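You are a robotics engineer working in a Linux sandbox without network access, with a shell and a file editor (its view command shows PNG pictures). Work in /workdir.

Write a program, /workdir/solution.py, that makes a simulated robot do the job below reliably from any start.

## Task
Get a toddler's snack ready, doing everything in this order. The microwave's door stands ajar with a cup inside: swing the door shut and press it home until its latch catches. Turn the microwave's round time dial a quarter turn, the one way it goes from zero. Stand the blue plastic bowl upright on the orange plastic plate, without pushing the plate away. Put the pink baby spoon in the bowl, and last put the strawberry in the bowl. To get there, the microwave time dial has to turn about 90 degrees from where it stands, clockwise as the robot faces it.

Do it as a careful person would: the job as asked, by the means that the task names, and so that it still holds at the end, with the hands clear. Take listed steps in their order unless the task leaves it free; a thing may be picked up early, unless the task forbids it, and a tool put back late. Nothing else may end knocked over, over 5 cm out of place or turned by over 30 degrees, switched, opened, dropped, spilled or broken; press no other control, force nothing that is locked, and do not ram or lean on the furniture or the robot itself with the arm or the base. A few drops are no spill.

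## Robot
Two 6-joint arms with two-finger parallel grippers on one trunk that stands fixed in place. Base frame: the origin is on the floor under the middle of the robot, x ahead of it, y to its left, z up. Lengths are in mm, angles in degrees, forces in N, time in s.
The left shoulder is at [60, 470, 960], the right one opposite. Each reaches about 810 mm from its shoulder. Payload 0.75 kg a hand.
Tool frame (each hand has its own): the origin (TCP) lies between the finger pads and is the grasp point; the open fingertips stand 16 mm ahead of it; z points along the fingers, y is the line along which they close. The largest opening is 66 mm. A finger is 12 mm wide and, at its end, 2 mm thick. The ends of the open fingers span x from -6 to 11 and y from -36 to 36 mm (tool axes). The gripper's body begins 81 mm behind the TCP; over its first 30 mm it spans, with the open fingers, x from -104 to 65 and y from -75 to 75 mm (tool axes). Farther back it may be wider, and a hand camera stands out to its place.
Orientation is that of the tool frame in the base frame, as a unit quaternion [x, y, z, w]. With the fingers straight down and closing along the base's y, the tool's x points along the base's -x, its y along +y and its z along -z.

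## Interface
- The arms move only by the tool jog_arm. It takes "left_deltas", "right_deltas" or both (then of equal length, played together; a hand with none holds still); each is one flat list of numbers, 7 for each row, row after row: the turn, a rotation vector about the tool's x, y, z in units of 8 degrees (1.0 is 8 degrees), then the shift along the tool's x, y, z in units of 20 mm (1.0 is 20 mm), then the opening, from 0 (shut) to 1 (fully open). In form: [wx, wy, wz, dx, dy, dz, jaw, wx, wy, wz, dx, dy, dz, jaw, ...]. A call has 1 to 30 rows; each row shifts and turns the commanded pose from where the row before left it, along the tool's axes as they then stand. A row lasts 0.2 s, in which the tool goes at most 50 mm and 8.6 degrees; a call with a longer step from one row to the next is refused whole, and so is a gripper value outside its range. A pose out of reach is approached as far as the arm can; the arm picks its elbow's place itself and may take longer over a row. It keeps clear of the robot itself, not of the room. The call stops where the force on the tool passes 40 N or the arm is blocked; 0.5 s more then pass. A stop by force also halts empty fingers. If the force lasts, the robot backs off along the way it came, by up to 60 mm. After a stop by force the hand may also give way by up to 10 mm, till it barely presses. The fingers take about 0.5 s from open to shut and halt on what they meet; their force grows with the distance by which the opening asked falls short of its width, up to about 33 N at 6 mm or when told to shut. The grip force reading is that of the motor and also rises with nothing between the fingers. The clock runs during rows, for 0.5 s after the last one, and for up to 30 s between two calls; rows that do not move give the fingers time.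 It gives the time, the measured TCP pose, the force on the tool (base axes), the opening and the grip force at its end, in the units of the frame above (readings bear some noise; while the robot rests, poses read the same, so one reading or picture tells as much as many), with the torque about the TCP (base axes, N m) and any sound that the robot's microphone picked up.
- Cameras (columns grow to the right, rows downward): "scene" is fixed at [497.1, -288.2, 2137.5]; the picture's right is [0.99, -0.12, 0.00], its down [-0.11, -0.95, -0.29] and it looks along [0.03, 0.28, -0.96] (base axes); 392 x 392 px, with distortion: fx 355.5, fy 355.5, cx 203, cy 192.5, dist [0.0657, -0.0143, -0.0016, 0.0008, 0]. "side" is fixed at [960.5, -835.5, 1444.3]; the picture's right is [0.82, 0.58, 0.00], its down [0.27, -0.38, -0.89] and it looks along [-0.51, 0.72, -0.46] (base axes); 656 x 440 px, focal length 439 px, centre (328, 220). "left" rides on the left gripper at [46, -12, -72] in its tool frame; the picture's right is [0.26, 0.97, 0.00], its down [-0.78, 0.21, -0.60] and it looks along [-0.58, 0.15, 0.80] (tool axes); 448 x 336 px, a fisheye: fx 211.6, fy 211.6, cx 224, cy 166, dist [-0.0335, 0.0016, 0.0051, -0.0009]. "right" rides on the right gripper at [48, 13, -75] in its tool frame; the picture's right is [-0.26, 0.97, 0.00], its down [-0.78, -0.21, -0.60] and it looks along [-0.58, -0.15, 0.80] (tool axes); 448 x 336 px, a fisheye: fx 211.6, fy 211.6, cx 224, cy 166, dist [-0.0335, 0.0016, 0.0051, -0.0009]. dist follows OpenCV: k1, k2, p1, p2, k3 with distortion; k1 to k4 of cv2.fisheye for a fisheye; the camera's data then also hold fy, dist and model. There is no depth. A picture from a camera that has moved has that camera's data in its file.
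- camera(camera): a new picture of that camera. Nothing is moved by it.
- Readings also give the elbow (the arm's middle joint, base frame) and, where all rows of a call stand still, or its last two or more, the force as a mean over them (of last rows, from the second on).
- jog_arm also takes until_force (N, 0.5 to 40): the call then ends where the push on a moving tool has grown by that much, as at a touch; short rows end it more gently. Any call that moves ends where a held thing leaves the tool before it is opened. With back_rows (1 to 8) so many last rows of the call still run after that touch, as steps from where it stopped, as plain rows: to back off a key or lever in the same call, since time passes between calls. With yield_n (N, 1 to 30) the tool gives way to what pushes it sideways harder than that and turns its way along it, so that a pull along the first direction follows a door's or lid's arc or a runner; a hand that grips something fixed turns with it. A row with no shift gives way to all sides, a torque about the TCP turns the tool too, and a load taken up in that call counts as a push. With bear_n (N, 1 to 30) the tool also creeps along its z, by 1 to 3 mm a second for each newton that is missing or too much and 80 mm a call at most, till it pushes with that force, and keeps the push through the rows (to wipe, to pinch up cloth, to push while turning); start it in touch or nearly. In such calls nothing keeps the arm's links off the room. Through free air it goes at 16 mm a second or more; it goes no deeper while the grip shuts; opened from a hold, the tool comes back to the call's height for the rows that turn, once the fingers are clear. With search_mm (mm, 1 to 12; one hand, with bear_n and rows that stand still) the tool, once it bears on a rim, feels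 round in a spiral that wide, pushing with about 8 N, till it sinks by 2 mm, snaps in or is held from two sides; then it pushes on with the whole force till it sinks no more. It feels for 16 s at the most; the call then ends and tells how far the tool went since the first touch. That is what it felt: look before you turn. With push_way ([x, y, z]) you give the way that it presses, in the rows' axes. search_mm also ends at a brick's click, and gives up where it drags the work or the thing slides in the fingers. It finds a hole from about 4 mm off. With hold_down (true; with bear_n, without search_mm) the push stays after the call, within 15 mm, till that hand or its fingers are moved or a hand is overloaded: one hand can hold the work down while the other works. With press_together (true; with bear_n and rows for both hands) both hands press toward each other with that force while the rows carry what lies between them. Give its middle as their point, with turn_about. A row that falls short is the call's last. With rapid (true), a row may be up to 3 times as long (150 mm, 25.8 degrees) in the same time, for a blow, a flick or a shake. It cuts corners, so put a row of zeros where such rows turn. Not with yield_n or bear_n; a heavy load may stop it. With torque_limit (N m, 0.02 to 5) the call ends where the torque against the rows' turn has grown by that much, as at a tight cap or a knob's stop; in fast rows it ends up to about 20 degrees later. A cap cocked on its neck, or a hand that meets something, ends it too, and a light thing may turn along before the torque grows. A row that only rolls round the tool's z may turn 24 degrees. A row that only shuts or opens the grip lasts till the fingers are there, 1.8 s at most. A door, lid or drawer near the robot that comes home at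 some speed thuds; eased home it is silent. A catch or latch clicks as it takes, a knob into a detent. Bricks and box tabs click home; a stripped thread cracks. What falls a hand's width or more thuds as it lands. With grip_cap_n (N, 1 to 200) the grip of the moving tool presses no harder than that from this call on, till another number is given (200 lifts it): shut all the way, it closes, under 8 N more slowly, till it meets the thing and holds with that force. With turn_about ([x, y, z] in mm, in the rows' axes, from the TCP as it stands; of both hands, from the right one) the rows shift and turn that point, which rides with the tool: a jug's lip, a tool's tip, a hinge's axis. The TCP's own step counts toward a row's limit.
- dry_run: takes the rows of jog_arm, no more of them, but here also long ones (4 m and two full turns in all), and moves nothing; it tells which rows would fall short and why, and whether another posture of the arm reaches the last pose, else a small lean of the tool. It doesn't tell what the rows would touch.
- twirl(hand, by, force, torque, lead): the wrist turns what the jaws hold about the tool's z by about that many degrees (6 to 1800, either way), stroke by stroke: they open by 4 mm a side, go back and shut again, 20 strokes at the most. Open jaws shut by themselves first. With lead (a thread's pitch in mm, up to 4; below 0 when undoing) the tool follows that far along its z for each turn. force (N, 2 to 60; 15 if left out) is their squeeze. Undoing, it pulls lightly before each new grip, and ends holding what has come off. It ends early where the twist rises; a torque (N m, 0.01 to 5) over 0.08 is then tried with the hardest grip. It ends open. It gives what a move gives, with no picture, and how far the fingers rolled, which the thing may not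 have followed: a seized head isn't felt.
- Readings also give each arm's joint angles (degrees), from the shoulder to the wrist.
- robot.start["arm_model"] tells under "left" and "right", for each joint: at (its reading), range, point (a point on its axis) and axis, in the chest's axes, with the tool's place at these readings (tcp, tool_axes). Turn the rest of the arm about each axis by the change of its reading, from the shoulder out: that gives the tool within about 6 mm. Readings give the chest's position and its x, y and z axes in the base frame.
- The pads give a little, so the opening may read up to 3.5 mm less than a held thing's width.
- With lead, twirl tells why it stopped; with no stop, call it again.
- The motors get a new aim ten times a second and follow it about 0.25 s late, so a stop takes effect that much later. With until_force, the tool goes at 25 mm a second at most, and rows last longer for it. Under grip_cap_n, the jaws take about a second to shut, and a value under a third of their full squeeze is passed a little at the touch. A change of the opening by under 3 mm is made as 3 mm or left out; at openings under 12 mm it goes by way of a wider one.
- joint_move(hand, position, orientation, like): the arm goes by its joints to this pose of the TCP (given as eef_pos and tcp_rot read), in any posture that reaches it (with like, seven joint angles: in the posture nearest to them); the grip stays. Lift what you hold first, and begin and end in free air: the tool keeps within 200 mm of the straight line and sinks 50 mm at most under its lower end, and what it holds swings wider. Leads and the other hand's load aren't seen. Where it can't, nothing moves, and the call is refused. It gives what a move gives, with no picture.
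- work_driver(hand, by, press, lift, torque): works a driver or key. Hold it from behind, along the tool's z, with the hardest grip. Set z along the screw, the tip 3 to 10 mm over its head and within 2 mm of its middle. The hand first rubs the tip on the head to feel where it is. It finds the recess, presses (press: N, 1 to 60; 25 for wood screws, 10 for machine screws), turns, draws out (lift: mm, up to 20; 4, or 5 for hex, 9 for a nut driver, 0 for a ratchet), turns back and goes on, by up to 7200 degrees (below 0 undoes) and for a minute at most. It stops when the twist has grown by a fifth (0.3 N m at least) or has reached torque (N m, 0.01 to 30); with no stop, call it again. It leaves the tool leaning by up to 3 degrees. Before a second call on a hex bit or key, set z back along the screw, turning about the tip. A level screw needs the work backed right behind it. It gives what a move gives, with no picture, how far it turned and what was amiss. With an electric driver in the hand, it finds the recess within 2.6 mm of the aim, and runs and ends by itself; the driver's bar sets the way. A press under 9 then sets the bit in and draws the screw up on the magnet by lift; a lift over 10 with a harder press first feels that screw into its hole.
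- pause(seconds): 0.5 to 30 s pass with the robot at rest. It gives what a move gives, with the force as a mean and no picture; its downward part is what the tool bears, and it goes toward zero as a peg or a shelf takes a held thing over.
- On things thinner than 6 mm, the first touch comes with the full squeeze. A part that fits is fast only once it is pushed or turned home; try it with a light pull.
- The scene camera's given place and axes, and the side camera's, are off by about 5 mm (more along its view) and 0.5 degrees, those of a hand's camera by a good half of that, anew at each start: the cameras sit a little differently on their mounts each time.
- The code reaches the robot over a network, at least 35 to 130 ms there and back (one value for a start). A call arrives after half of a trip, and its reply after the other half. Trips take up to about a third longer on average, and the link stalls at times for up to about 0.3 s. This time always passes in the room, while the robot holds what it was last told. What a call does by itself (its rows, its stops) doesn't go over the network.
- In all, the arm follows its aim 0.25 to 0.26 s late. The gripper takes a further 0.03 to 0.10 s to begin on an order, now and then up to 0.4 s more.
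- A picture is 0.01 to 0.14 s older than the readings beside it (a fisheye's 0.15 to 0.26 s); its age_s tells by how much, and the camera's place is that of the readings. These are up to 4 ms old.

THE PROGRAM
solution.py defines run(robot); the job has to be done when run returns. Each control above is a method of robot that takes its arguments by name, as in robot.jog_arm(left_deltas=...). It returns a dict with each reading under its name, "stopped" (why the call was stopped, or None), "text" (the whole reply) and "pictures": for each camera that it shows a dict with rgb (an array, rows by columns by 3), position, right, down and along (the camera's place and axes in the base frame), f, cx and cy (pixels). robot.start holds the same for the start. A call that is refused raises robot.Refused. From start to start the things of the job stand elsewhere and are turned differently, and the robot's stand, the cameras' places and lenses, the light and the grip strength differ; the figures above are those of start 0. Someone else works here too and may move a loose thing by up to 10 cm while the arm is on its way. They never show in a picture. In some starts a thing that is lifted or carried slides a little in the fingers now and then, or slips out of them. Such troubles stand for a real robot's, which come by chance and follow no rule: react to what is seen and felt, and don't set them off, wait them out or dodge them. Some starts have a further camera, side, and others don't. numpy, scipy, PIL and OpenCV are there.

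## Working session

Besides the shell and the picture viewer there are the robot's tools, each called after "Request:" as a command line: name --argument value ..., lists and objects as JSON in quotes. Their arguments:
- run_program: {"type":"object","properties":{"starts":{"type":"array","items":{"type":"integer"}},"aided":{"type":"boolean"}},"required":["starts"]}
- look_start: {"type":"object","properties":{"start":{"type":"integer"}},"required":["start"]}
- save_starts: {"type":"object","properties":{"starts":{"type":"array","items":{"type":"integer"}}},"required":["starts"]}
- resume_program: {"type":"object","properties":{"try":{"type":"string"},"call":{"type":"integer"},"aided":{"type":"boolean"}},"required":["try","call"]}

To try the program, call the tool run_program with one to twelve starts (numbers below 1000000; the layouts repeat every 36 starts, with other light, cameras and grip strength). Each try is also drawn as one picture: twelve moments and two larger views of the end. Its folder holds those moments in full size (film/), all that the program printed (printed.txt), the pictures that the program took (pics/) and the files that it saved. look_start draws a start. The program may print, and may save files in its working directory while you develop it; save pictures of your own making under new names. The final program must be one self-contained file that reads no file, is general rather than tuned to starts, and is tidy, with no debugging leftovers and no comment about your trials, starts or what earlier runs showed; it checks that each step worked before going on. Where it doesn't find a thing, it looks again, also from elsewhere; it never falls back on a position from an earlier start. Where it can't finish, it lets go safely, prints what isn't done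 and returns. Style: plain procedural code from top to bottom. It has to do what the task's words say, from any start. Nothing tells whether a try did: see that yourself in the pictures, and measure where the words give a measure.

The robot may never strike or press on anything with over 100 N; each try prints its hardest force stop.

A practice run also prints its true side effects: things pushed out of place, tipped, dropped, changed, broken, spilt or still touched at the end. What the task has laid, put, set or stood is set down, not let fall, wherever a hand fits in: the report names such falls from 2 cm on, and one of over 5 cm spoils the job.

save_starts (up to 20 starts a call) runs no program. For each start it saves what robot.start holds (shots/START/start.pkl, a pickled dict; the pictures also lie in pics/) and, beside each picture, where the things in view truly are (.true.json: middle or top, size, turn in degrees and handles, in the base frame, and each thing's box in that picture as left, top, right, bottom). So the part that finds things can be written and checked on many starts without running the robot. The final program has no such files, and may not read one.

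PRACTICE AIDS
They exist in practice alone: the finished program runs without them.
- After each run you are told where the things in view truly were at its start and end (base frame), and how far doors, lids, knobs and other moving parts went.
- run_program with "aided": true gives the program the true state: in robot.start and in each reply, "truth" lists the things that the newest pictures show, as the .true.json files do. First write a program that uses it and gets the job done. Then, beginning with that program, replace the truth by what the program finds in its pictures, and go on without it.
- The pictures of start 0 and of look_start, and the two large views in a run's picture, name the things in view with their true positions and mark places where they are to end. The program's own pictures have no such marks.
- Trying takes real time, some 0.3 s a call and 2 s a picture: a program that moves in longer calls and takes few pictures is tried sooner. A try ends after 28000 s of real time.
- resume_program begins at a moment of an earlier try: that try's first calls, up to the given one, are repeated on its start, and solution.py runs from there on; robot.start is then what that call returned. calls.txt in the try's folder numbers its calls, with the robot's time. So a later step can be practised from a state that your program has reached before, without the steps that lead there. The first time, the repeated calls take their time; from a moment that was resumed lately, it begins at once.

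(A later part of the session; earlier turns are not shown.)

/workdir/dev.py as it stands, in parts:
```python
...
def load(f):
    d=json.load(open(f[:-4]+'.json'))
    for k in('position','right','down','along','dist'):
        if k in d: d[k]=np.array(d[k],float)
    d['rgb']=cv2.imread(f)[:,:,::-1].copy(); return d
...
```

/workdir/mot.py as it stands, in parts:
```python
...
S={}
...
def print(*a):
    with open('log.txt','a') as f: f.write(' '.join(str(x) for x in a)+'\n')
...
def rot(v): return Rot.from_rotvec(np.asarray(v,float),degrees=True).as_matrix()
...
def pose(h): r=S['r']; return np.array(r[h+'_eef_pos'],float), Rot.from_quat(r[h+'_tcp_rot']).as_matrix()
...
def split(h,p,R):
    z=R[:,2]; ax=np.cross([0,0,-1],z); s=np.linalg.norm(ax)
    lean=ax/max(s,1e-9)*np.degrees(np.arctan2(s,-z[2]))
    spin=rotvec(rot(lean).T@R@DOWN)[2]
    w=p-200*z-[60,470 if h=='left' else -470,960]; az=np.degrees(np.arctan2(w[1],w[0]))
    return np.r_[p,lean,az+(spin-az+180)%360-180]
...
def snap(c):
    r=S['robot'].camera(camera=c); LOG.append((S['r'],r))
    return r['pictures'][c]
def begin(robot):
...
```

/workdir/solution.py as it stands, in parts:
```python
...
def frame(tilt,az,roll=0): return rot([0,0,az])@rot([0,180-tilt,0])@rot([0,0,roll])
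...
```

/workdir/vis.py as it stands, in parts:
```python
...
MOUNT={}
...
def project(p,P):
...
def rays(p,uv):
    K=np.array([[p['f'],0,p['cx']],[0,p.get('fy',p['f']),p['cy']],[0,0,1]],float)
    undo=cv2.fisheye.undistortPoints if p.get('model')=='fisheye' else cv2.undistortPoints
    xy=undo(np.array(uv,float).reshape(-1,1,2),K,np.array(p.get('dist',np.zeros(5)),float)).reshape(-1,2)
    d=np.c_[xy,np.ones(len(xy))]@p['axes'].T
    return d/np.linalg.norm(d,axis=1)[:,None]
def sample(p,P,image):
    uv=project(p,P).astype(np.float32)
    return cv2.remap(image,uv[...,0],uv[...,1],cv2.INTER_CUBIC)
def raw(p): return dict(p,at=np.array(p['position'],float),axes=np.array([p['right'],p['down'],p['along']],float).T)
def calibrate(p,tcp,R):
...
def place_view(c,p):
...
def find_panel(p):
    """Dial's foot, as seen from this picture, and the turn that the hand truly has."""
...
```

View /workdir/pics/m.png

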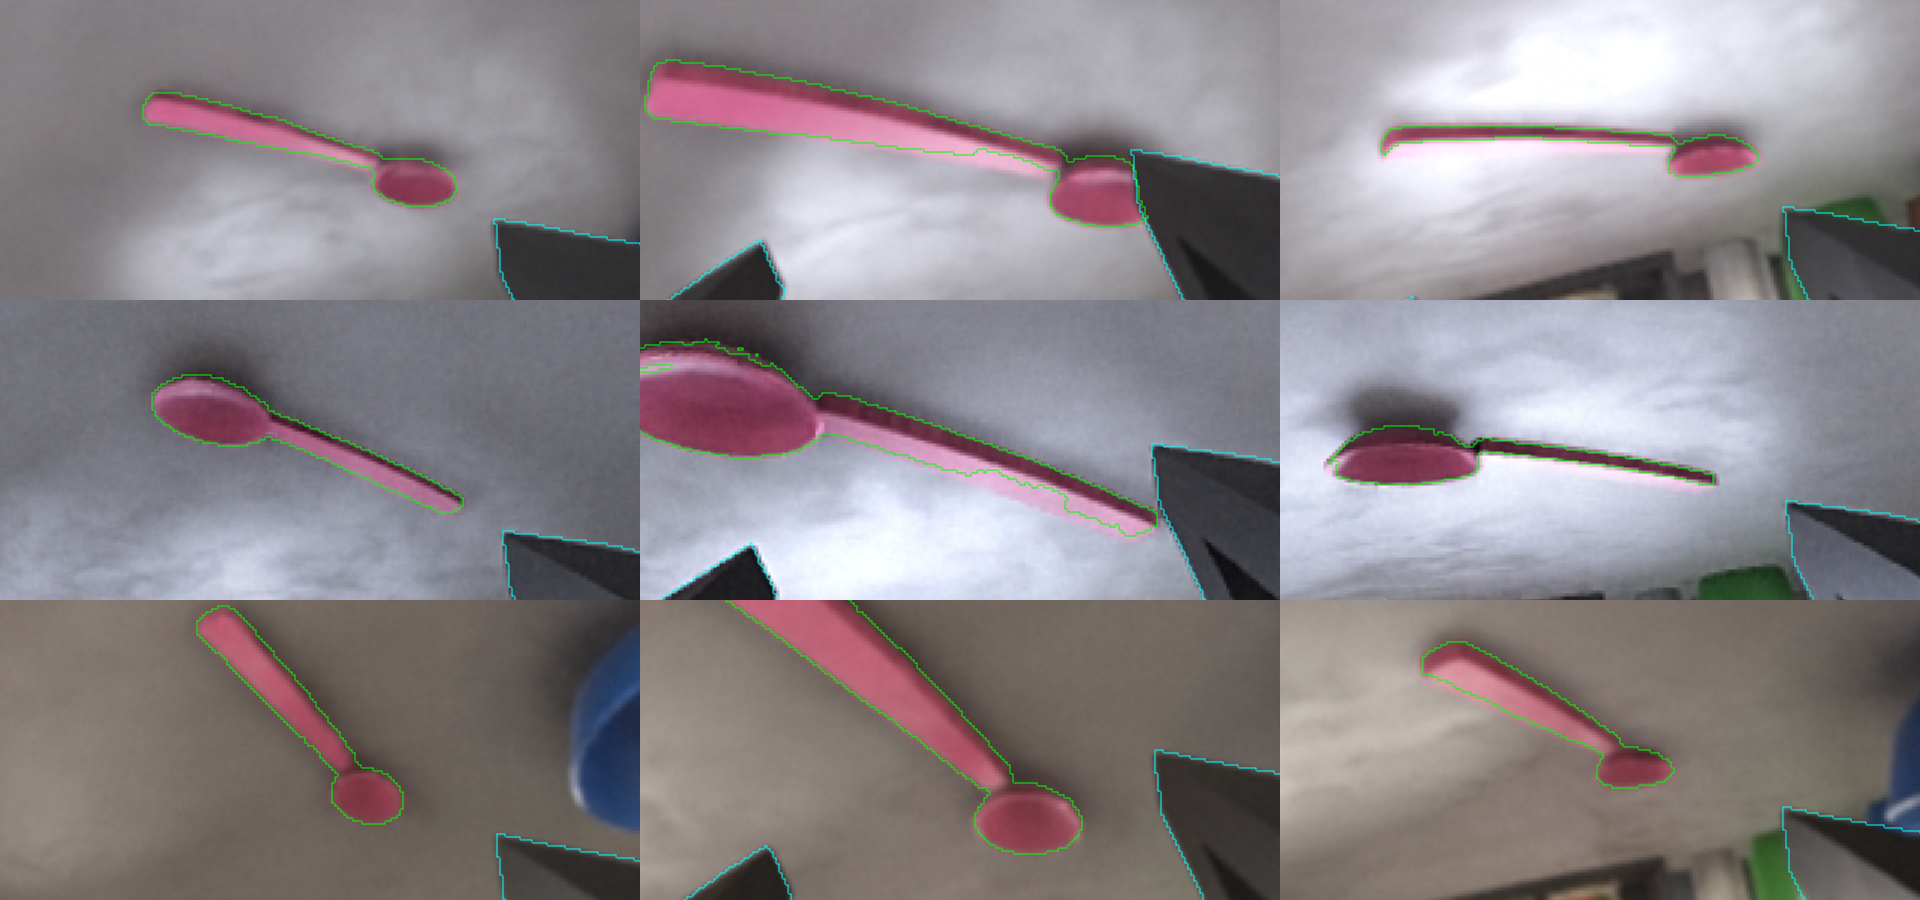

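```bash
cd /workdir; cat > obj.py <<'E'
def rings(*levels, x=0, squash=1):
    a = np.radians(np.arange(0, 360, 7.5))
    return np.vstack([np.c_[x + r * np.cos(a), squash * r * np.sin(a), z + 0 * a] for r, z in levels])

# Convex parts of each thing, from the middle of its foot; the spoon's head points along x.
SHAPE = {
    'bowl': [rings((60, 45), (50, 22), (26, 0))],
    'plate': [rings((90, 21), (89, 19), (55, 0))],
    'spoon': [rings((21, 8), (10, 0), x=49, squash=.66),
              np.array([[x, s * w, z] for x, w in ((-70, 5.5), (-10, 5.5), (29, 3.5)) for s in (1, -1) for z in (0, 3.5)])],
    'strawberry': [rings((9, 0), (15, 5), (14.5, 14), (10, 24), (1, 33))]}
# Hue, its tolerance and the least saturation.
COLOUR = {'bowl': (221, 16, .35), 'plate': (24, 10, .5), 'spoon': (331, 20, .13), 'strawberry': (6, 14, .45)}

def colours(p):
    rgb = p['rgb'].astype(np.float32) + 1
    grey = rgb[(rgb.min(2) > .7 * rgb.max(2)) & (rgb.min(2) > 40) & (rgb.max(2) < 235)]
    rgb /= np.median(grey / grey.mean(1)[:, None], axis=0)
    hue, sat, value = cv2.split(cv2.cvtColor(cv2.GaussianBlur(rgb, (3, 3), .6), cv2.COLOR_RGB2HSV))
    masks = {}
    for name, (middle, spread, least) in COLOUR.items():
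        own = sat * ((abs((hue - middle + 180) % 360 - 180) < spread) & (sat * value > 14))
        masks[name] = (own > least) & (own > .5 * cv2.dilate(own, np.ones((5, 5))))
    return masks

def outside(p, name, x, d):
    """How far, in pixels, the rays d pass outside the outline of a thing at x: place, turn, and the camera's error."""
    E, turn = rot([x[4], x[5], 0]), rot([0, 0, x[3]])
    w = unit(E.T @ (x[:3] - p['at']))
    u = unit(np.cross(w, p['axes'][:, 1]))
    across = np.c_[u, np.cross(w, u)]
    flat = lambda v: p['f'] * (v @ across) / np.maximum(v @ w, 1e-3)[:, None]
    gaps = []
    for part in SHAPE[name]:
        q = flat((part @ turn.T + x[:3] - p['at']) @ E)
        q = q[cv2.convexHull(q.astype(np.float32), returnPoints=False)[:, 0]]
        normal = (np.roll(q, -1, 0) - q)[:, ::-1] * [1, -1]
        normal /= np.linalg.norm(normal, axis=1)[:, None] + 1e-9
        gaps.append((flat(d) @ normal.T - (q * normal).sum(1)).max(1))
    return np.min(gaps, axis=0) + .4
def unit(v): return v/np.linalg.norm(v)

def settle(p, name, edge, guess, loose):
    x = guess.copy()
    for scale in (30, 20, 12, 8, 5, 3, 2, 1.5, 1, 1, 1, 1):
        e = outside(p, name, x, edge)
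        J = np.array([outside(p, name, x + .05 * k, edge) - e for k in np.eye(6)]).T / .05
        weight = min(1, 60 / len(e)) / (scale ** 2 + e * e)
        step = np.linalg.solve(J.T * weight @ J + np.diag(loose ** -2 + 1e-4), J.T @ (weight * e) + (x - guess) / loose ** 2)
        x -= step / max(1, abs(step).max() / 25)
    return x

def fit(p, name, level, near=None, within=150, slack=10):
    """Place and turn of the thing whose colour and outline fit best, or None. It stands at about that level."""
    masks = colours(p)
    hand = p.get('model') == 'fisheye'
    hidden = p['hidden'].copy()
    for other in {'plate': ('bowl', 'spoon'), 'bowl': ('spoon', 'strawberry'), 'spoon': ('strawberry',)}.get(name, ()):
        hidden |= masks[other]
    mask = cv2.morphologyEx(masks[name].astype(np.uint8), cv2.MORPH_CLOSE, np.ones((5, 5) if hand else (3, 3)))
    hidden[[0, -1]] = hidden[:, [0, -1]] = 1
    unsure = cv2.dilate(hidden, np.ones((9, 9) if hand else (3, 3))) > 0
    n, labels, stats, centres = cv2.connectedComponentsWithStats(cv2.dilate(mask, np.ones((7, 7) if hand else (3, 3))))
    points = np.vstack(SHAPE[name])
    size, height = np.ptp(points[:, 0]), points[:, 2].max()
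    best = None
    for i in 1 + np.argsort(-stats[1:, 4])[:8]:
        blob = mask & (labels == i)
        edge = np.vstack(cv2.findContours(blob, cv2.RETR_EXTERNAL, cv2.CHAIN_APPROX_NONE)[0])[:, 0]
        edge = edge[~unsure[edge[:, 1], edge[:, 0]]]
        if len(edge) < 12:
            continue
        edge = rays(p, edge[::1 + len(edge) // 200])
        d = rays(p, np.argwhere(blob)[::1 + int(blob.sum()) // 500, ::-1])
        d = d[d[:, 2] < -.05]
        if len(d) < 12:
            continue
        ground = p['at'] + d * ((level + .6 * height - p['at'][2]) / d[:, 2:])
        centre = np.median(ground, axis=0)
        way = np.linalg.svd(ground - centre, full_matrices=False)[2][0]
        low, high = np.percentile((ground - centre) @ way, [1, 99])
        if not .4 < (high - low) / size < 6 or near is not None and np.hypot(*(centre - near)[:2]) > within + size / 2:
            continue
        if name == 'spoon': centre += way * (low + high) / 2
        for turn in np.degrees(np.arctan2(way[1], way[0])) + np.array((0, 180) if name == 'spoon' else (0,)):
            loose = np.array([1e3, 1e3, slack, 90 if name == 'spoon' else .01, 3, 3] if hand else [1e3, 1e3, 2, 90, .01, .01])
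            x = settle(p, name, edge, np.r_[centre[:2], level, turn, 0, 0], loose)
            uv = project(dict(p, axes=rot([x[4], x[5], 0]) @ p['axes']), points @ rot([0, 0, x[3]]).T + x[:3])
            low, high = np.clip([uv.min(0) - 2, uv.max(0) + 3], 0, mask.shape[::-1]).astype(int)
            step = 1 + max(high - low) // 120
            grid = np.mgrid[low[0]:high[0]:step, low[1]:high[1]:step].reshape(2, -1).T
            grid = grid[hidden[grid[:, 1], grid[:, 0]] == 0]
            if len(grid) < 12:
                continue
            inside = grid[outside(p, name, x, rays(p, grid)) < .4]
            both = blob[inside[:, 1], inside[:, 0]].sum()
            score = both / (len(inside) + (blob > hidden).sum() / step ** 2 - both)
            if best is None or score > best[0]:
                best = score, x, (abs(outside(p, name, x, edge)) < 1.5).mean(), edge
    return best
E
cat > t12.py <<'E'
from dev import *
import builtins,time
exec(open('mot.py').read()); exec(open('vis.py').read()); exec(open('obj.py').read()); print=builtins.print
np.set_printoptions(precision=2)
N={'plastic bowl':'bowl','plastic plate':'plate','baby spoon':'spoon','strawberry':'strawberry'}
MK={'bowl':(lambda a:[rings((60,45.5),(a[0],a[1]),(a[2],a[3]),(a[4],0))],[59,43,50,22,26]),
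 'plate':(lambda a:[rings((90,21.5),(a[0],a[1]),(a[2],0))],[89,19,55]),
 'spoon':(lambda a:[rings((a[0],8),(a[1],0),x=70-a[0],squash=14/a[0]),np.array([[x,s*w,z] for x,w in((-70,a[2]),(a[3],a[4]),(70-2*a[0],a[5])) for s in(1,-1) for z in(0,a[6])])],[21,10,5.5,-10,5.5,3.5,3.5]),
 'strawberry':(lambda a:[rings((a[0],0),(15,a[1]),(a[2],14),(a[3],24),(a[4],a[5]))],[9,5,14.5,10,1,33])}
for name in MK:
    F=[]
    for s in(3,14,24):
        L=pickle.load(open(f'runs/007_start{s}/log.pkl','rb'))
        for h,nm,p,ps in L['V']:
            if N[nm]!=name: continue
            t=L['T'][nm]; r=fit(p,name,912,np.array(t['centre']))
            if name=='spoon': print(s,round(r[0],2),round(r[2],2),r[1]-[*t['centre'][:2],915,t['yaw']+90,0,0])
            if r[2]>.8 and r[0]>.75: F.append((p,r[1],r[3]))
    mk,a0=MK[name]; k=len(a0)
    def res(z):
        SHAPE[name]=mk(z[:k]); X=z[k:].reshape(-1,6)
        return np.concatenate([np.r_[outside(p,name,x,e)*.5,(x[2]-910)/8,x[4:]/3,(x[3]-x0[3])/(30 if name=='spoon' else .1)] for (p,x0,e),x in zip(F,X)]+[(z[:k]-a0)/5])
    z0=np.r_[a0,np.ravel([f[1] for f in F])]
    sp=np.zeros((len(res(z0)),len(z0))); sp[:,:k]=1; i=0
    for j,f in enumerate(F): m=len(f[2])+4; sp[i:i+m,k+6*j:k+6*j+6]=1; i+=m
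    s=least_squares(res,z0,loss='soft_l1',f_scale=.4,jac_sparsity=sp,max_nfev=40,diff_step=1e-5)
    print(name,len(F),s.x[:k],np.median(abs(s.fun))*2); print(s.x[k:].reshape(-1,6)[:,[2,4,5]].T)
E
time python t12.py
```

```text
bowl 15 [57.57 35.81 49.46 16.82 26.  ] 0.2891812440750755
[[909.08 907.98 907.92 907.03 911.24 908.53 907.71 906.78 901.01 911.5  908.9  906.85 908.17 908.09 910.58]
 [  0.28   0.45   0.99   1.21   0.28  -4.11  -3.81  -4.22  -4.2   -4.96  -1.53  -0.84  -1.11  -1.2   -1.64]
 [ -0.06   0.15   0.82   1.28  -0.12  -1.66  -1.05  -0.57   1.29  -1.86  -2.09  -1.48  -1.56  -1.24  -1.51]]
plate 9 [89.88 16.59 55.  ] 0.2686151658211614
[[911.24 908.65 909.03 909.79 913.16 912.86 914.24 911.35 905.34]
 [  1.56   1.23   1.62   1.49  -3.04  -3.48  -3.21   0.37  -0.57]
 [  0.87   1.06   1.01   0.57  -2.34  -2.48  -2.81  -1.83  -1.35]]
3 0.86 0.98 [-11.05  13.85  -3.15   0.75   3.78   1.43]
3 0.89 0.98 [-3.6   8.74 -0.11  0.47  3.46  0.37]
3 0.9 0.96 [-2.98  9.73  0.5  -0.83  4.74  0.44]
3 0.93 0.97 [-0.72  8.9   0.98 -2.31  5.7  -0.08]
3 0.44 0.53 [-5.18  3.26 -3.58 -4.33  0.01  0.33]
14 0.95 1.0 [-16.07  14.54   1.64  -3.93   0.79   2.01]
14 0.95 0.99 [-8.41 -2.38 -2.2  -4.7  -1.52  1.74]
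14 0.96 1.0 [-4.19 -6.34 -1.44 -5.42 -1.66  1.34]
14 0.95 0.99 [-1.08 -8.51  0.78 -5.52 -2.56  0.33]
14 0.96 1.0 [-5.42  2.02 -0.16 -3.91 -0.49  1.74]
14 0.73 0.71 [  4.26 -18.46  -6.25  -4.92  -3.16   1.79]
24 0.8 0.95 [-22.14   5.11   8.23  -0.5    1.04  -0.29]
24 0.86 0.93 [-3.09  8.49 10.01 -2.14  3.16 -2.92]
24 0.92 0.88 [-1.4   3.99 12.52 -3.27  3.18 -4.18]
24 0.92 0.89 [-0.48  2.8   7.4  -3.33  3.56 -3.46]
24 0.89 0.9 [ 5.   10.36 14.31 -2.78  4.32 -5.02]
24 0.94 0.96 [-2.68 -4.65  1.68 -3.43  1.08 -2.18]
spoon 15 [ 22.29  14.16   6.52 -26.22   6.28   4.44   3.24] 0.3192599739061305
[[911.81 911.97 915.71 920.58 909.9  911.75 912.82 914.5  911.49 916.82 924.94 912.91 912.8  913.67 909.57]
 [  3.25   1.72   1.41   1.04  -1.25  -3.91  -4.33  -5.21  -2.55   0.24   2.13   1.88   1.05   2.62  -0.55]
 [  1.03   0.31  -0.51  -2.48   2.25   1.06   0.7    0.07   2.37   0.44  -3.14  -1.01  -1.    -0.47  -1.05]]
strawberry 18 [11.69  3.7  14.02  9.18  2.65 31.32] 0.2368896155875415
[[910.46 911.42 911.61 913.39 912.45 913.91 907.51 908.27 909.07 911.44 910.76 909.64 908.14 909.66 909.93 911.06 910.51 910.98]
 [  0.44   1.28   1.65   2.29   1.3    1.68  -0.75   0.18   0.95   1.39   0.5    0.91  -0.16  -0.15  -0.44  -0.34  -0.25   0.09]
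 [  0.36   0.76   1.55   1.52   0.87   1.49  -1.05  -1.41  -0.65  -0.7    0.6    0.26  -0.41   0.44   1.23   1.89   0.71   1.29]]
real	0m12.810s
user	0m11.230s
sys	0m0.380s
```

```bash
cd /workdir; cat > t13.py <<'E'
from dev import *
import builtins,time
exec(open('mot.py').read()); exec(open('vis.py').read()); print=lambda *a:0
ims=[]
for s,a in((0,2.6),(3,0),(15,2.6)):
    L=pickle.load(open(f'runs/006_start{s}/log.pkl','rb'))
    st=pickle.load(open(f'shots/{s}/start.pkl','rb')); S['r']=st
    MOUNT['left']=calibrate(st['pictures']['left'],*pose('left'))[:2]
    for i in(1,3,4):
        S['r']=L[i][0]; p=place_view('left',raw(L[i][1]['pictures']['left']))
        D,E=find_panel(p); q=dict(p,at=p['tcp']+E@(p['at']-p['tcp']),axes=E@p['axes'])
        Y,Z=np.meshgrid(np.arange(260,-70,-.8),np.arange(200,-130,-.8))
        im=sample(q,np.stack([0*Y+4,Y,Z],-1)+D,p['rgb'])[:,:,::-1]; im=(255*(im/255)**.6).astype(np.uint8)
        for y in range(-50,260,50): cv2.putText(im,str(y),(int((260-y)/.8),10),0,.35,(0,255,255),1); im[12:18,int((260-y)/.8)]=(0,255,255)
        for z in range(-100,200,50): cv2.putText(im,str(z),(8,int((200-z)/.8)),0,.35,(0,255,255),1); im[int((200-z)/.8),:6]=(0,255,255)
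        cv2.putText(im,str((q['at']-D).round()),(100,400),0,.5,(0,255,0),1)
        ims.append(im)
cv2.imwrite('pics/m.png',np.vstack([np.hstack(ims[i:i+3]) for i in range(0,len(ims),3)]))
E
python t13.py
```

```text
(no output)
```

View /workdir/pics/m.png

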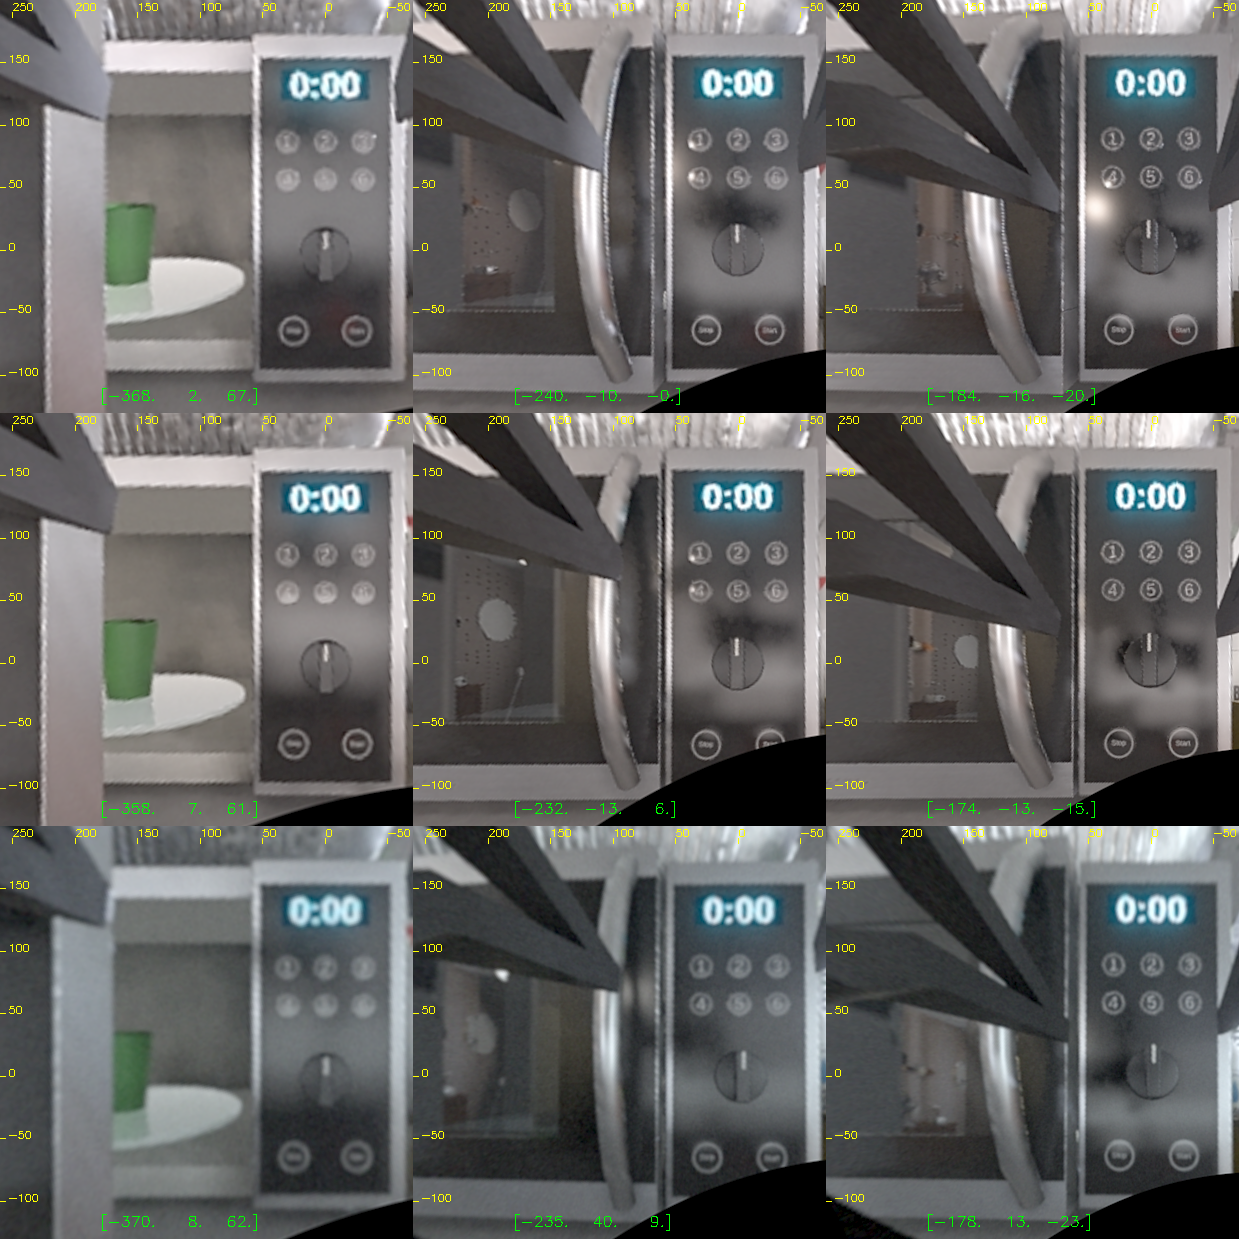

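```bash
cd /workdir; python - <<'E'
import pickle,numpy as np
np.set_printoptions(precision=1,suppress=True,linewidth=200)
for s in(3,14,24):
    M=pickle.load(open(f'runs/007_start{s}/log.pkl','rb'))['MOVES']
    A=np.array([[m[3][3]-11.2,np.linalg.norm(m[4]),m[4][2]] for m in M]); A=A[np.argsort(A[:,0])]
    print(A[:14].T)
E
cat > t14.py <<'E'
from dev import *
import builtins,time
exec(open('mot.py').read()); exec(open('vis.py').read()); print=lambda *a:0
def shade(p,P): return map_coordinates(p['g'],np.moveaxis(project(p,P),-1,0)[::-1],order=1)
for s,a in((0,2.6),(3,0),(15,2.6)):
    L=pickle.load(open(f'runs/006_start{s}/log.pkl','rb'))
    st=pickle.load(open(f'shots/{s}/start.pkl','rb')); S['r']=st
    MOUNT['left']=calibrate(st['pictures']['left'],*pose('left'))[:2]
    for i in(0,1,3,4,5,-2,-1):
        S['r']=L[i][0]; p=place_view('left',raw(L[i][1]['pictures']['left']))
        D,E=find_panel(p); q=dict(p,at=p['tcp']+E@(p['at']-p['tcp'])-D,axes=E@p['axes'],g=np.log(p['rgb'].mean(2)+15))
        z=np.arange(-70,25,3.); bow=np.c_[-48*(1-((z-34)/150)**2),-346+0*z,z]
        A=np.arange(-3,8,.1); sc=[]
        for ang in A:
            P=bow@rot([0,0,-ang]).T+[4,431,0]; n=np.cross(P-q['at'],[0,0,1]); n/=np.linalg.norm(n,axis=1)[:,None]
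            f=lambda k:shade(q,P+k*n)
            sc.append(np.mean(np.minimum(f(7)-f(12),.5)+np.minimum(f(-7)-f(-12),.5)+.5*(f(0)-np.maximum(f(14),f(-14)))))
        T=np.arange(-30,240,1.); ps=[]
        for t in T:
            f=lambda k:shade(q,np.c_[[-21]*5,[k]*5,np.linspace(9,15,5)]@rot([t,0,0]).T).mean()
            ps.append(f(0)-max(f(3.5),f(-3.5))+.5*(f(1)+f(-1)-f(3.5)-f(-3.5)))
        ps=np.array(ps);sc=np.array(sc)
        builtins.print(s,i,q['at'].round(),'door',A[np.argmax(sc)].round(1),sc.max().round(2),sc[abs(A-A[sc.argmax()])>1.5].max().round(2),'dial',T[np.argmax(ps)],ps.max().round(2),ps[abs(T-T[ps.argmax()])>20].max().round(2))
E
python t14.py
```

```text
[[ 49.9  50.3  51.9  52.9  53.2  57.5  61.1  63.1  63.5  63.7  65.8  66.   67.1  68.5]
 [ 21.9  23.8  22.3  22.7  22.6  14.8  19.7  21.3  21.2  17.8  15.9  19.7   8.9  19.6]
 [-12.9 -13.2  -9.8 -12.1  -7.5   0.3  -3.4  -7.7  -4.4  -3.   -3.2  -5.9   7.8   6. ]]
[[ 48.4  48.4  49.4  52.3  52.6  53.5  53.7  53.7  60.7  61.   64.2  64.2  64.9  67.9]
 [ 22.8   9.6  22.8  21.5   2.   17.3  20.5  23.2  20.   19.3   6.   17.   18.9   7.6]
 [-12.8   8.5 -13.4  -7.1   0.9   5.6   2.5  -6.4  -3.4  -6.2   3.   -3.4  -4.4  -7.3]]
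[[ 43.   43.4  53.1  54.   59.5  60.3  62.1  63.6  66.1  67.6  72.5  72.9  73.8  81.5]
 [ 26.4  26.3  16.4  24.7  19.5  20.4  22.4  23.3   6.8  19.5  15.9  15.1  17.2  11. ]
 [-14.6 -13.9  -2.2  -8.2  -3.8  -5.6   6.2   6.4  -6.4  -6.1  -8.7  -7.3  -7.1  -7.1]]
0 0 [-503. -116.   61.] door 1.6 0.2 0.06 dial 1.0 1.09 0.27
0 1 [-368.    2.   67.] door 7.9 0.13 -0.0 dial 1.0 1.48 0.22
0 3 [-240.  -10.   -0.] door 1.6 1.61 0.83 dial 0.0 1.69 0.15
0 4 [-184.  -16.  -20.] door 1.7 1.59 0.42 dial -1.0 2.15 0.31
0 5 [-151.  -17.  -28.] door 2.0 1.25 0.28 dial 0.0 1.93 0.4
0 -2 [-172.  -18.   -8.] door 1.8 1.52 0.55 dial 86.0 1.78 0.09
0 -1 [-176.  -22.   -1.] door 2.2 1.56 0.56 dial 86.0 1.79 0.13
3 0 [-434.  -67.   84.] door 3.3 0.22 0.05 dial 1.0 1.81 0.22
3 1 [-358.    7.   61.] door 7.9 0.15 0.01 dial 0.0 1.65 0.21
3 3 [-232.  -13.    6.] door -0.3 1.4 0.61 dial 0.0 1.77 0.18
3 4 [-174.  -13.  -15.] door -0.9 1.48 0.49 dial 0.0 2.17 0.17
3 5 [-149.  -13.  -13.] door 0.2 1.23 0.4 dial 4.0 2.01 0.09
3 -2 [-149.  -10.  -26.] door -0.6 1.2 0.38 dial 86.0 2.26 0.05
3 -1 [-153.  -10.  -21.] door -0.5 1.32 0.44 dial 86.0 2.16 0.07
15 0 [-449.   76.   79.] door 7.9 -0.05 -0.14 dial 1.0 0.73 0.19
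15 1 [-370.    8.   62.] door 7.9 0.04 0.02 dial 0.0 1.03 0.13
15 3 [-235.   40.    9.] door 2.6 1.52 0.95 dial -2.0 1.38 0.23
15 4 [-178.   13.  -23.] door 1.7 1.43 0.6 dial -1.0 1.81 0.04
15 5 [-147.   12.  -28.] door 1.9 0.91 0.56 dial -2.0 1.78 0.1
15 -2 [-166.   18.  -10.] door 2.1 1.37 0.45 dial 87.0 1.78 0.09
15 -1 [-168.   17.   -5.] door 1.9 1.42 0.51 dial 87.0 1.8 0.08
```

```bash
mkdir -p /workdir/src; cd /workdir/src; cat > a_motion.py <<'E'
"""Gets a toddler's snack ready: shuts the microwave, turns its dial, then sets out bowl, spoon and strawberry.

The arms' readings are only roughly true, so each target is measured with the camera of the hand that goes for it.
Lengths are in mm and angles in degrees.
"""
import re

import cv2
import numpy as np
from scipy.ndimage import gaussian_filter, map_coordinates
from scipy.optimize import least_squares, minimize
from scipy.spatial.transform import Rotation

HANDS = ('left', 'right')
SHOULDER = {'left': np.array([60., 470, 960]), 'right': np.array([60., -470, 960])}
ARM, HAND = 606, 200                    # shoulder to wrist with a straight elbow; wrist to TCP
TIP = np.array([4., 0, 16])             # the middle of the fingertips, in the tool frame
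OPEN = 66
UP = np.array([0., 0, 1])
DOWN = np.diag([-1., 1, -1])
LAG = np.array([[-.15, -.45], [1.3, .25]])  # how far shoulder and elbow trail their command, moving either way

state = {}      # the robot, its last reading, and what is known of its hands
place = {}      # where each thing was last seen: the middle of its foot, and its axes


# ---------------------------------------------------------------- moving

def rot(x, y=None, z=None):
    return Rotation.from_rotvec(np.array(x if y is None else (x, y, z), float), degrees=True).as_matrix()


def rotvec(R):
    return Rotation.from_matrix(R).as_rotvec(degrees=True)


def unit(v):
    return v / (np.linalg.norm(v, axis=-1, keepdims=True) + 1e-9)


def heading(v):
    return np.degrees(np.arctan2(v[..., 1], v[..., 0]))


def leaning(tilt, toward):
    """Tool axes that lean from straight down toward a heading, with the camera on the low side."""
    return rot(0, 0, toward) @ rot(0, 180 - tilt, 0)


def pose(hand):
    """The fingertips' place and the tool's axes, as read."""
    R = Rotation.from_quat(state['reading'][hand + '_tcp_rot']).as_matrix()
    return state['reading'][hand + '_eef_pos'] + R @ TIP, R


def width(hand):
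    return state['reading'][hand + '_width']


def wrist(hand, p, R):
    return p - R @ (TIP + HAND * UP) - SHOULDER[hand]


def arm_angles(hand, p, R):
    """The upper arm's rise and the elbow's bend at a pose."""
    w = wrist(hand, p, R)
    length = np.linalg.norm(w, axis=-1)
    half = np.arccos(np.minimum(length / ARM, 1))
    return np.degrees([np.arcsin(w[..., 2] / length) + half, 2 * half])


def in_reach(hand, p, R):
    """The place p, drawn back toward the shoulder if the arm is too short for it."""
    w = wrist(hand, p, R)
    excess = np.hypot(*w[:2]) - np.sqrt((ARM - 12) ** 2 - w[2] ** 2)
    return p - max(excess, 0) * unit(w * [1, 1, 0])


def lean_and_spin(hand, p, R):
    """A pose as numbers that blend without winding the wrist up: place, lean from straight down, spin."""
    axis = np.cross(-UP, R[:, 2])
    lean = unit(axis) * np.degrees(np.arctan2(np.linalg.norm(axis), -R[2, 2]))
    ahead = heading(wrist(hand, p, R))
    return np.r_[p, lean, ahead + (rotvec(rot(lean).T @ R @ DOWN)[2] - ahead + 180) % 360 - 180]


def jog(hand, rows, **options):
    """Plays rows, and tells whether they ran to their end."""
    for i in range(0, len(rows), 30):
        reply = state['robot'].jog_arm(**{hand + '_deltas': np.ravel(rows[i:i + 30]).tolist()}, **options)
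        state['reading'] = reply
        state['clicked'] |= 'click' in reply['text']
        if reply['stopped']:
            state['lag'][hand] = np.zeros(2)
            return False
    return True


def move(hand, p, R=None, jaw=None, step=35, turn=6):
    """Takes the fingertips straight to p, first taking up the slack of a joint that has to reverse."""
    p0, R0 = pose(hand)
    R = R0 if R is None else R
    p = in_reach(hand, np.array(p, float), R)
    if jaw is not None:
        state['jaw'][hand] = jaw
    aim = arm_angles(hand, p, R)
    change = aim - arm_angles(hand, p0, R0)
    lag = np.where(change > .08, LAG[1], np.where(change < -.08, LAG[0], state['lag'][hand]))
    slack = lag - state['lag'][hand]
    axis = unit(np.cross(wrist(hand, p0, R0), UP))
    q, Q = p0 - R0 @ TIP, R0
    for joint, by in ((np.array(state['reading'][hand + '_elbow']), slack[1]), (SHOULDER[hand], -slack[0])):
        q, Q = joint + rot(axis * by) @ (q - joint), rot(axis * by) @ Q
    a, b = lean_and_spin(hand, p0, R0), lean_and_spin(hand, p, R)
    count = 1 + int(max(np.linalg.norm(p - p0) / step, (np.linalg.norm((b - a)[3:6]) + abs(b[6] - a[6])) / turn))
    rows = []
    for c in np.linspace(a, b, count + 1)[1:].tolist() + [b]:
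        C = rot(c[3:6]) @ rot(0, 0, c[6]) @ DOWN
        tcp = c[:3] - C @ TIP
        rows.append([*rotvec(Q.T @ C) / 8, *Q.T @ (tcp - q) / 20, state['jaw'][hand] / OPEN])
        q, Q = tcp, C
    if not jog(hand, rows):
        return False
    state['lag'][hand] = np.clip(lag + aim - arm_angles(hand, *pose(hand)), *LAG)
    return True


def reach(hand, p, R=None, jaw=None, step=35, within=1.5):
    """Moves, and then makes up for what the soft joints fell short by."""
    R = pose(hand)[1] if R is None else R
    for _ in range(4):
        if not move(hand, p, R, jaw, step):
            return False
        if np.linalg.norm(pose(hand)[0] - in_reach(hand, p, R)) < within:
            break
    return True


def creep(hand, p, R=None, step=6):
    """Keeps close to the straight line to p by going in short moves. It ends early where something is in the way."""
    p0, R0 = pose(hand)
    way = unit(p - p0)
    for q in np.linspace(p0, p, 2 + int(np.linalg.norm(p - p0) / step))[1:]:
        if not move(hand, q, R0 if R is None else R, step=4) or (q - pose(hand)[0]) @ way > step + 2:
            return False
    return True


def touch_down(hand, depth):
    """Lowers the tool until it no longer follows, by that depth at the most."""
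    p, R = pose(hand)
    held_up = 0
    while held_up < 2 and pose(hand)[0][2] > p[2] - depth:
        before = pose(hand)[0][2]
        if not move(hand, [p[0], p[1], before - 3], R):
            return
        held_up = held_up + 1 if pose(hand)[0][2] > before - 1.2 else 0


def set_jaw(hand, opening, rows=3, **options):
    openings = np.linspace(state['jaw'][hand], opening, rows + 1)[1:]
    state['jaw'][hand] = opening
    return jog(hand, [[0] * 6 + [o / OPEN] for o in [*openings, opening, opening]], **options)


def travel(hand, p, R, jaw=None):
    """Takes an empty hand to a pose by way of free air, above everything on the counter."""
    here = pose(hand)[0]
    safe = state['counter'] + 130
    if here[2] < safe - 25:
        move(hand, [here[0], here[1], safe])
    if p[2] < safe - 25:
        move(hand, [p[0], p[1], safe], R, jaw)
    return reach(hand, p, R, jaw, within=6)


def park(hand):
    p = SHOULDER[hand] + [215, 0, 185]
    if np.linalg.norm(pose(hand)[0] - p) > 60:
        travel(hand, p, DOWN, OPEN)
E
cat > b_vision.py <<'E'


# ---------------------------------------------------------------- cameras

def project(view, points):
    q = (points - view['at']) @ view['axes']
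    k = view['dist']
    if view['fisheye']:
        r = np.hypot(q[..., 0], q[..., 1]) + 1e-9
        t = np.arctan2(r, q[..., 2])
        s = t * (1 + k[0] * t ** 2 + k[1] * t ** 4 + k[2] * t ** 6 + k[3] * t ** 8) / r
        x, y = q[..., 0] * s, q[..., 1] * s
    else:
        a, b = q[..., 0] / q[..., 2], q[..., 1] / q[..., 2]
        r = a * a + b * b
        s = 1 + k[0] * r + k[1] * r * r + k[4] * r ** 3
        x, y = a * s + 2 * k[2] * a * b + k[3] * (r + 2 * a * a), b * s + k[2] * (r + 2 * b * b) + 2 * k[3] * a * b
    return np.stack([x, y], -1) * view['K'].diagonal()[:2] + view['K'][:2, 2]


def rays(view, pixels):
    """The directions of pixels, in the camera's axes."""
    undo = cv2.fisheye.undistortPoints if view['fisheye'] else cv2.undistortPoints
    xy = undo(np.array(pixels, float).reshape(-1, 1, 2), view['K'], view['dist']).reshape(-1, 2)
    return unit(np.c_[xy, np.ones(len(xy))])


def sample(view, points, image):
    return map_coordinates(image, np.moveaxis(project(view, points), -1, 0)[::-1], order=1, mode='nearest')


def turned(view, E):
    """The view as it is if the hand truly stands turned by E, about its fingertips, from its reading."""
    return dict(view, at=view['pivot'] + E @ (view['at'] - view['pivot']), axes=E @ view['axes'])


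def as_view(picture):
    at = np.array(picture['position'], float)
    return {'rgb': picture['rgb'].astype(np.float32), 'shade': np.log(picture['rgb'].mean(2) + 15),
            'hidden': np.zeros(picture['rgb'].shape[:2], np.uint8),
            'at': at, 'pivot': at, 'axes': np.array([picture[k] for k in ('right', 'down', 'along')], float).T,
            'K': np.array([[picture['f'], 0, picture['cx']], [0, picture.get('fy', picture['f']), picture['cy']], [0, 0, 1.]]),
            'dist': np.array(picture.get('dist', np.zeros(5)), float), 'fisheye': picture.get('model') == 'fisheye'}


def find_mount(hand, view):
    """The camera's true place and its axes in the tool frame, from where it sees the outline of the open fingers."""
    p, R = pose(hand)
    view = dict(view, at=R.T @ (view['at'] - p) + TIP, axes=R.T @ view['axes'])
    corners = np.array([[13.3, 47.3, -9], [9.5, 32.6, 16], [-1.1, 32.6, 16], [-15.1, 36.3, -24]])
    points, normals = [], []
    for side in (1, -1):
        for a, b in zip(corners[:-1], corners[1:]):
            points.append(np.linspace(a, b, 14)[1:-1] * [1, side, 1])
            normals.append(unit(np.gradient(project(view, points[-1]), axis=0))[:, ::-1] * [-side, side])
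    points, normals = np.vstack(points), np.vstack(normals)
    grey = gaussian_filter(np.sqrt(view['rgb'].mean(2) + 5), 1)

    def darkness(shift):
        pixels = project(view, points - shift[..., None, :])
        a, b = [map_coordinates(grey, np.moveaxis(pixels + k * normals, -1, 0)[::-1], order=1) for k in (1, -1)]
        return (b - a).mean(-1)

    shifts = np.mgrid[-13.5:14:1.5, -13.5:14:1.5, -15:15.1:1.5].reshape(3, -1).T
    simplex = shifts[darkness(shifts).argmin()] + np.eye(4, 3)
    best = minimize(darkness, simplex[3], method='Nelder-Mead', options={'initial_simplex': simplex, 'xatol': .05})
    return view['at'] + best.x, view['axes']


def snap(camera):
    """A new picture; that of a hand's camera has the fingers marked as hidden."""
    reply = state['robot'].camera(camera=camera)
    view = as_view(reply['pictures'][camera])
    if camera in HANDS:
        p, R = pose(camera)
        at, axes = state['mount'][camera]
        view.update(at=p + R @ (at - TIP), axes=R @ axes, pivot=p)
        finger = np.array([[18, 70, -45], [18, 33, -40], [9.5, 0, 16], [-1.1, 0, 16], [-29, 7, -64], [-29, 70, -64]])
        outline = np.linspace(finger[:-1], finger[1:], 8, axis=1).reshape(-1, 3) + [0, width(camera) / 2, 0]
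        for side in (1, -1):
            pixels = project(view, p + (outline * [1, side, 1] - TIP) @ R.T)
            cv2.fillPoly(view['hidden'], [pixels.round().astype(np.int32)], 1)
    return view


# ---------------------------------------------------------------- seeing the microwave

# The microwave's front, from the foot of its dial: x into it, y to the left, z up.
KEYS = np.array([[0, y, z] for z in (87, 57) for y in (30, 0, -30)] + [[0, 25.5, -63], [0, -25.5, -63]])
KEY_RADII = [8.3] * 6 + [10] * 2
DISPLAY = np.array([2., 0, 131])
HINGE = np.array([4., 431, 0])
DIAL_HEIGHT = 118


def key_maps(view, dial, size):
    """For each key, how much the picture looks like its ring at shifts of up to size mm from where it belongs."""
    y, z = np.meshgrid(np.arange(70., -71, -1), np.arange(125., -101, -1))
    pixels = project(view, np.stack([0 * y, y, z], -1) + dial).astype(np.float32)
    panel = cv2.remap(view['shade'].astype(np.float32), pixels[..., 0], pixels[..., 1], cv2.INTER_CUBIC)
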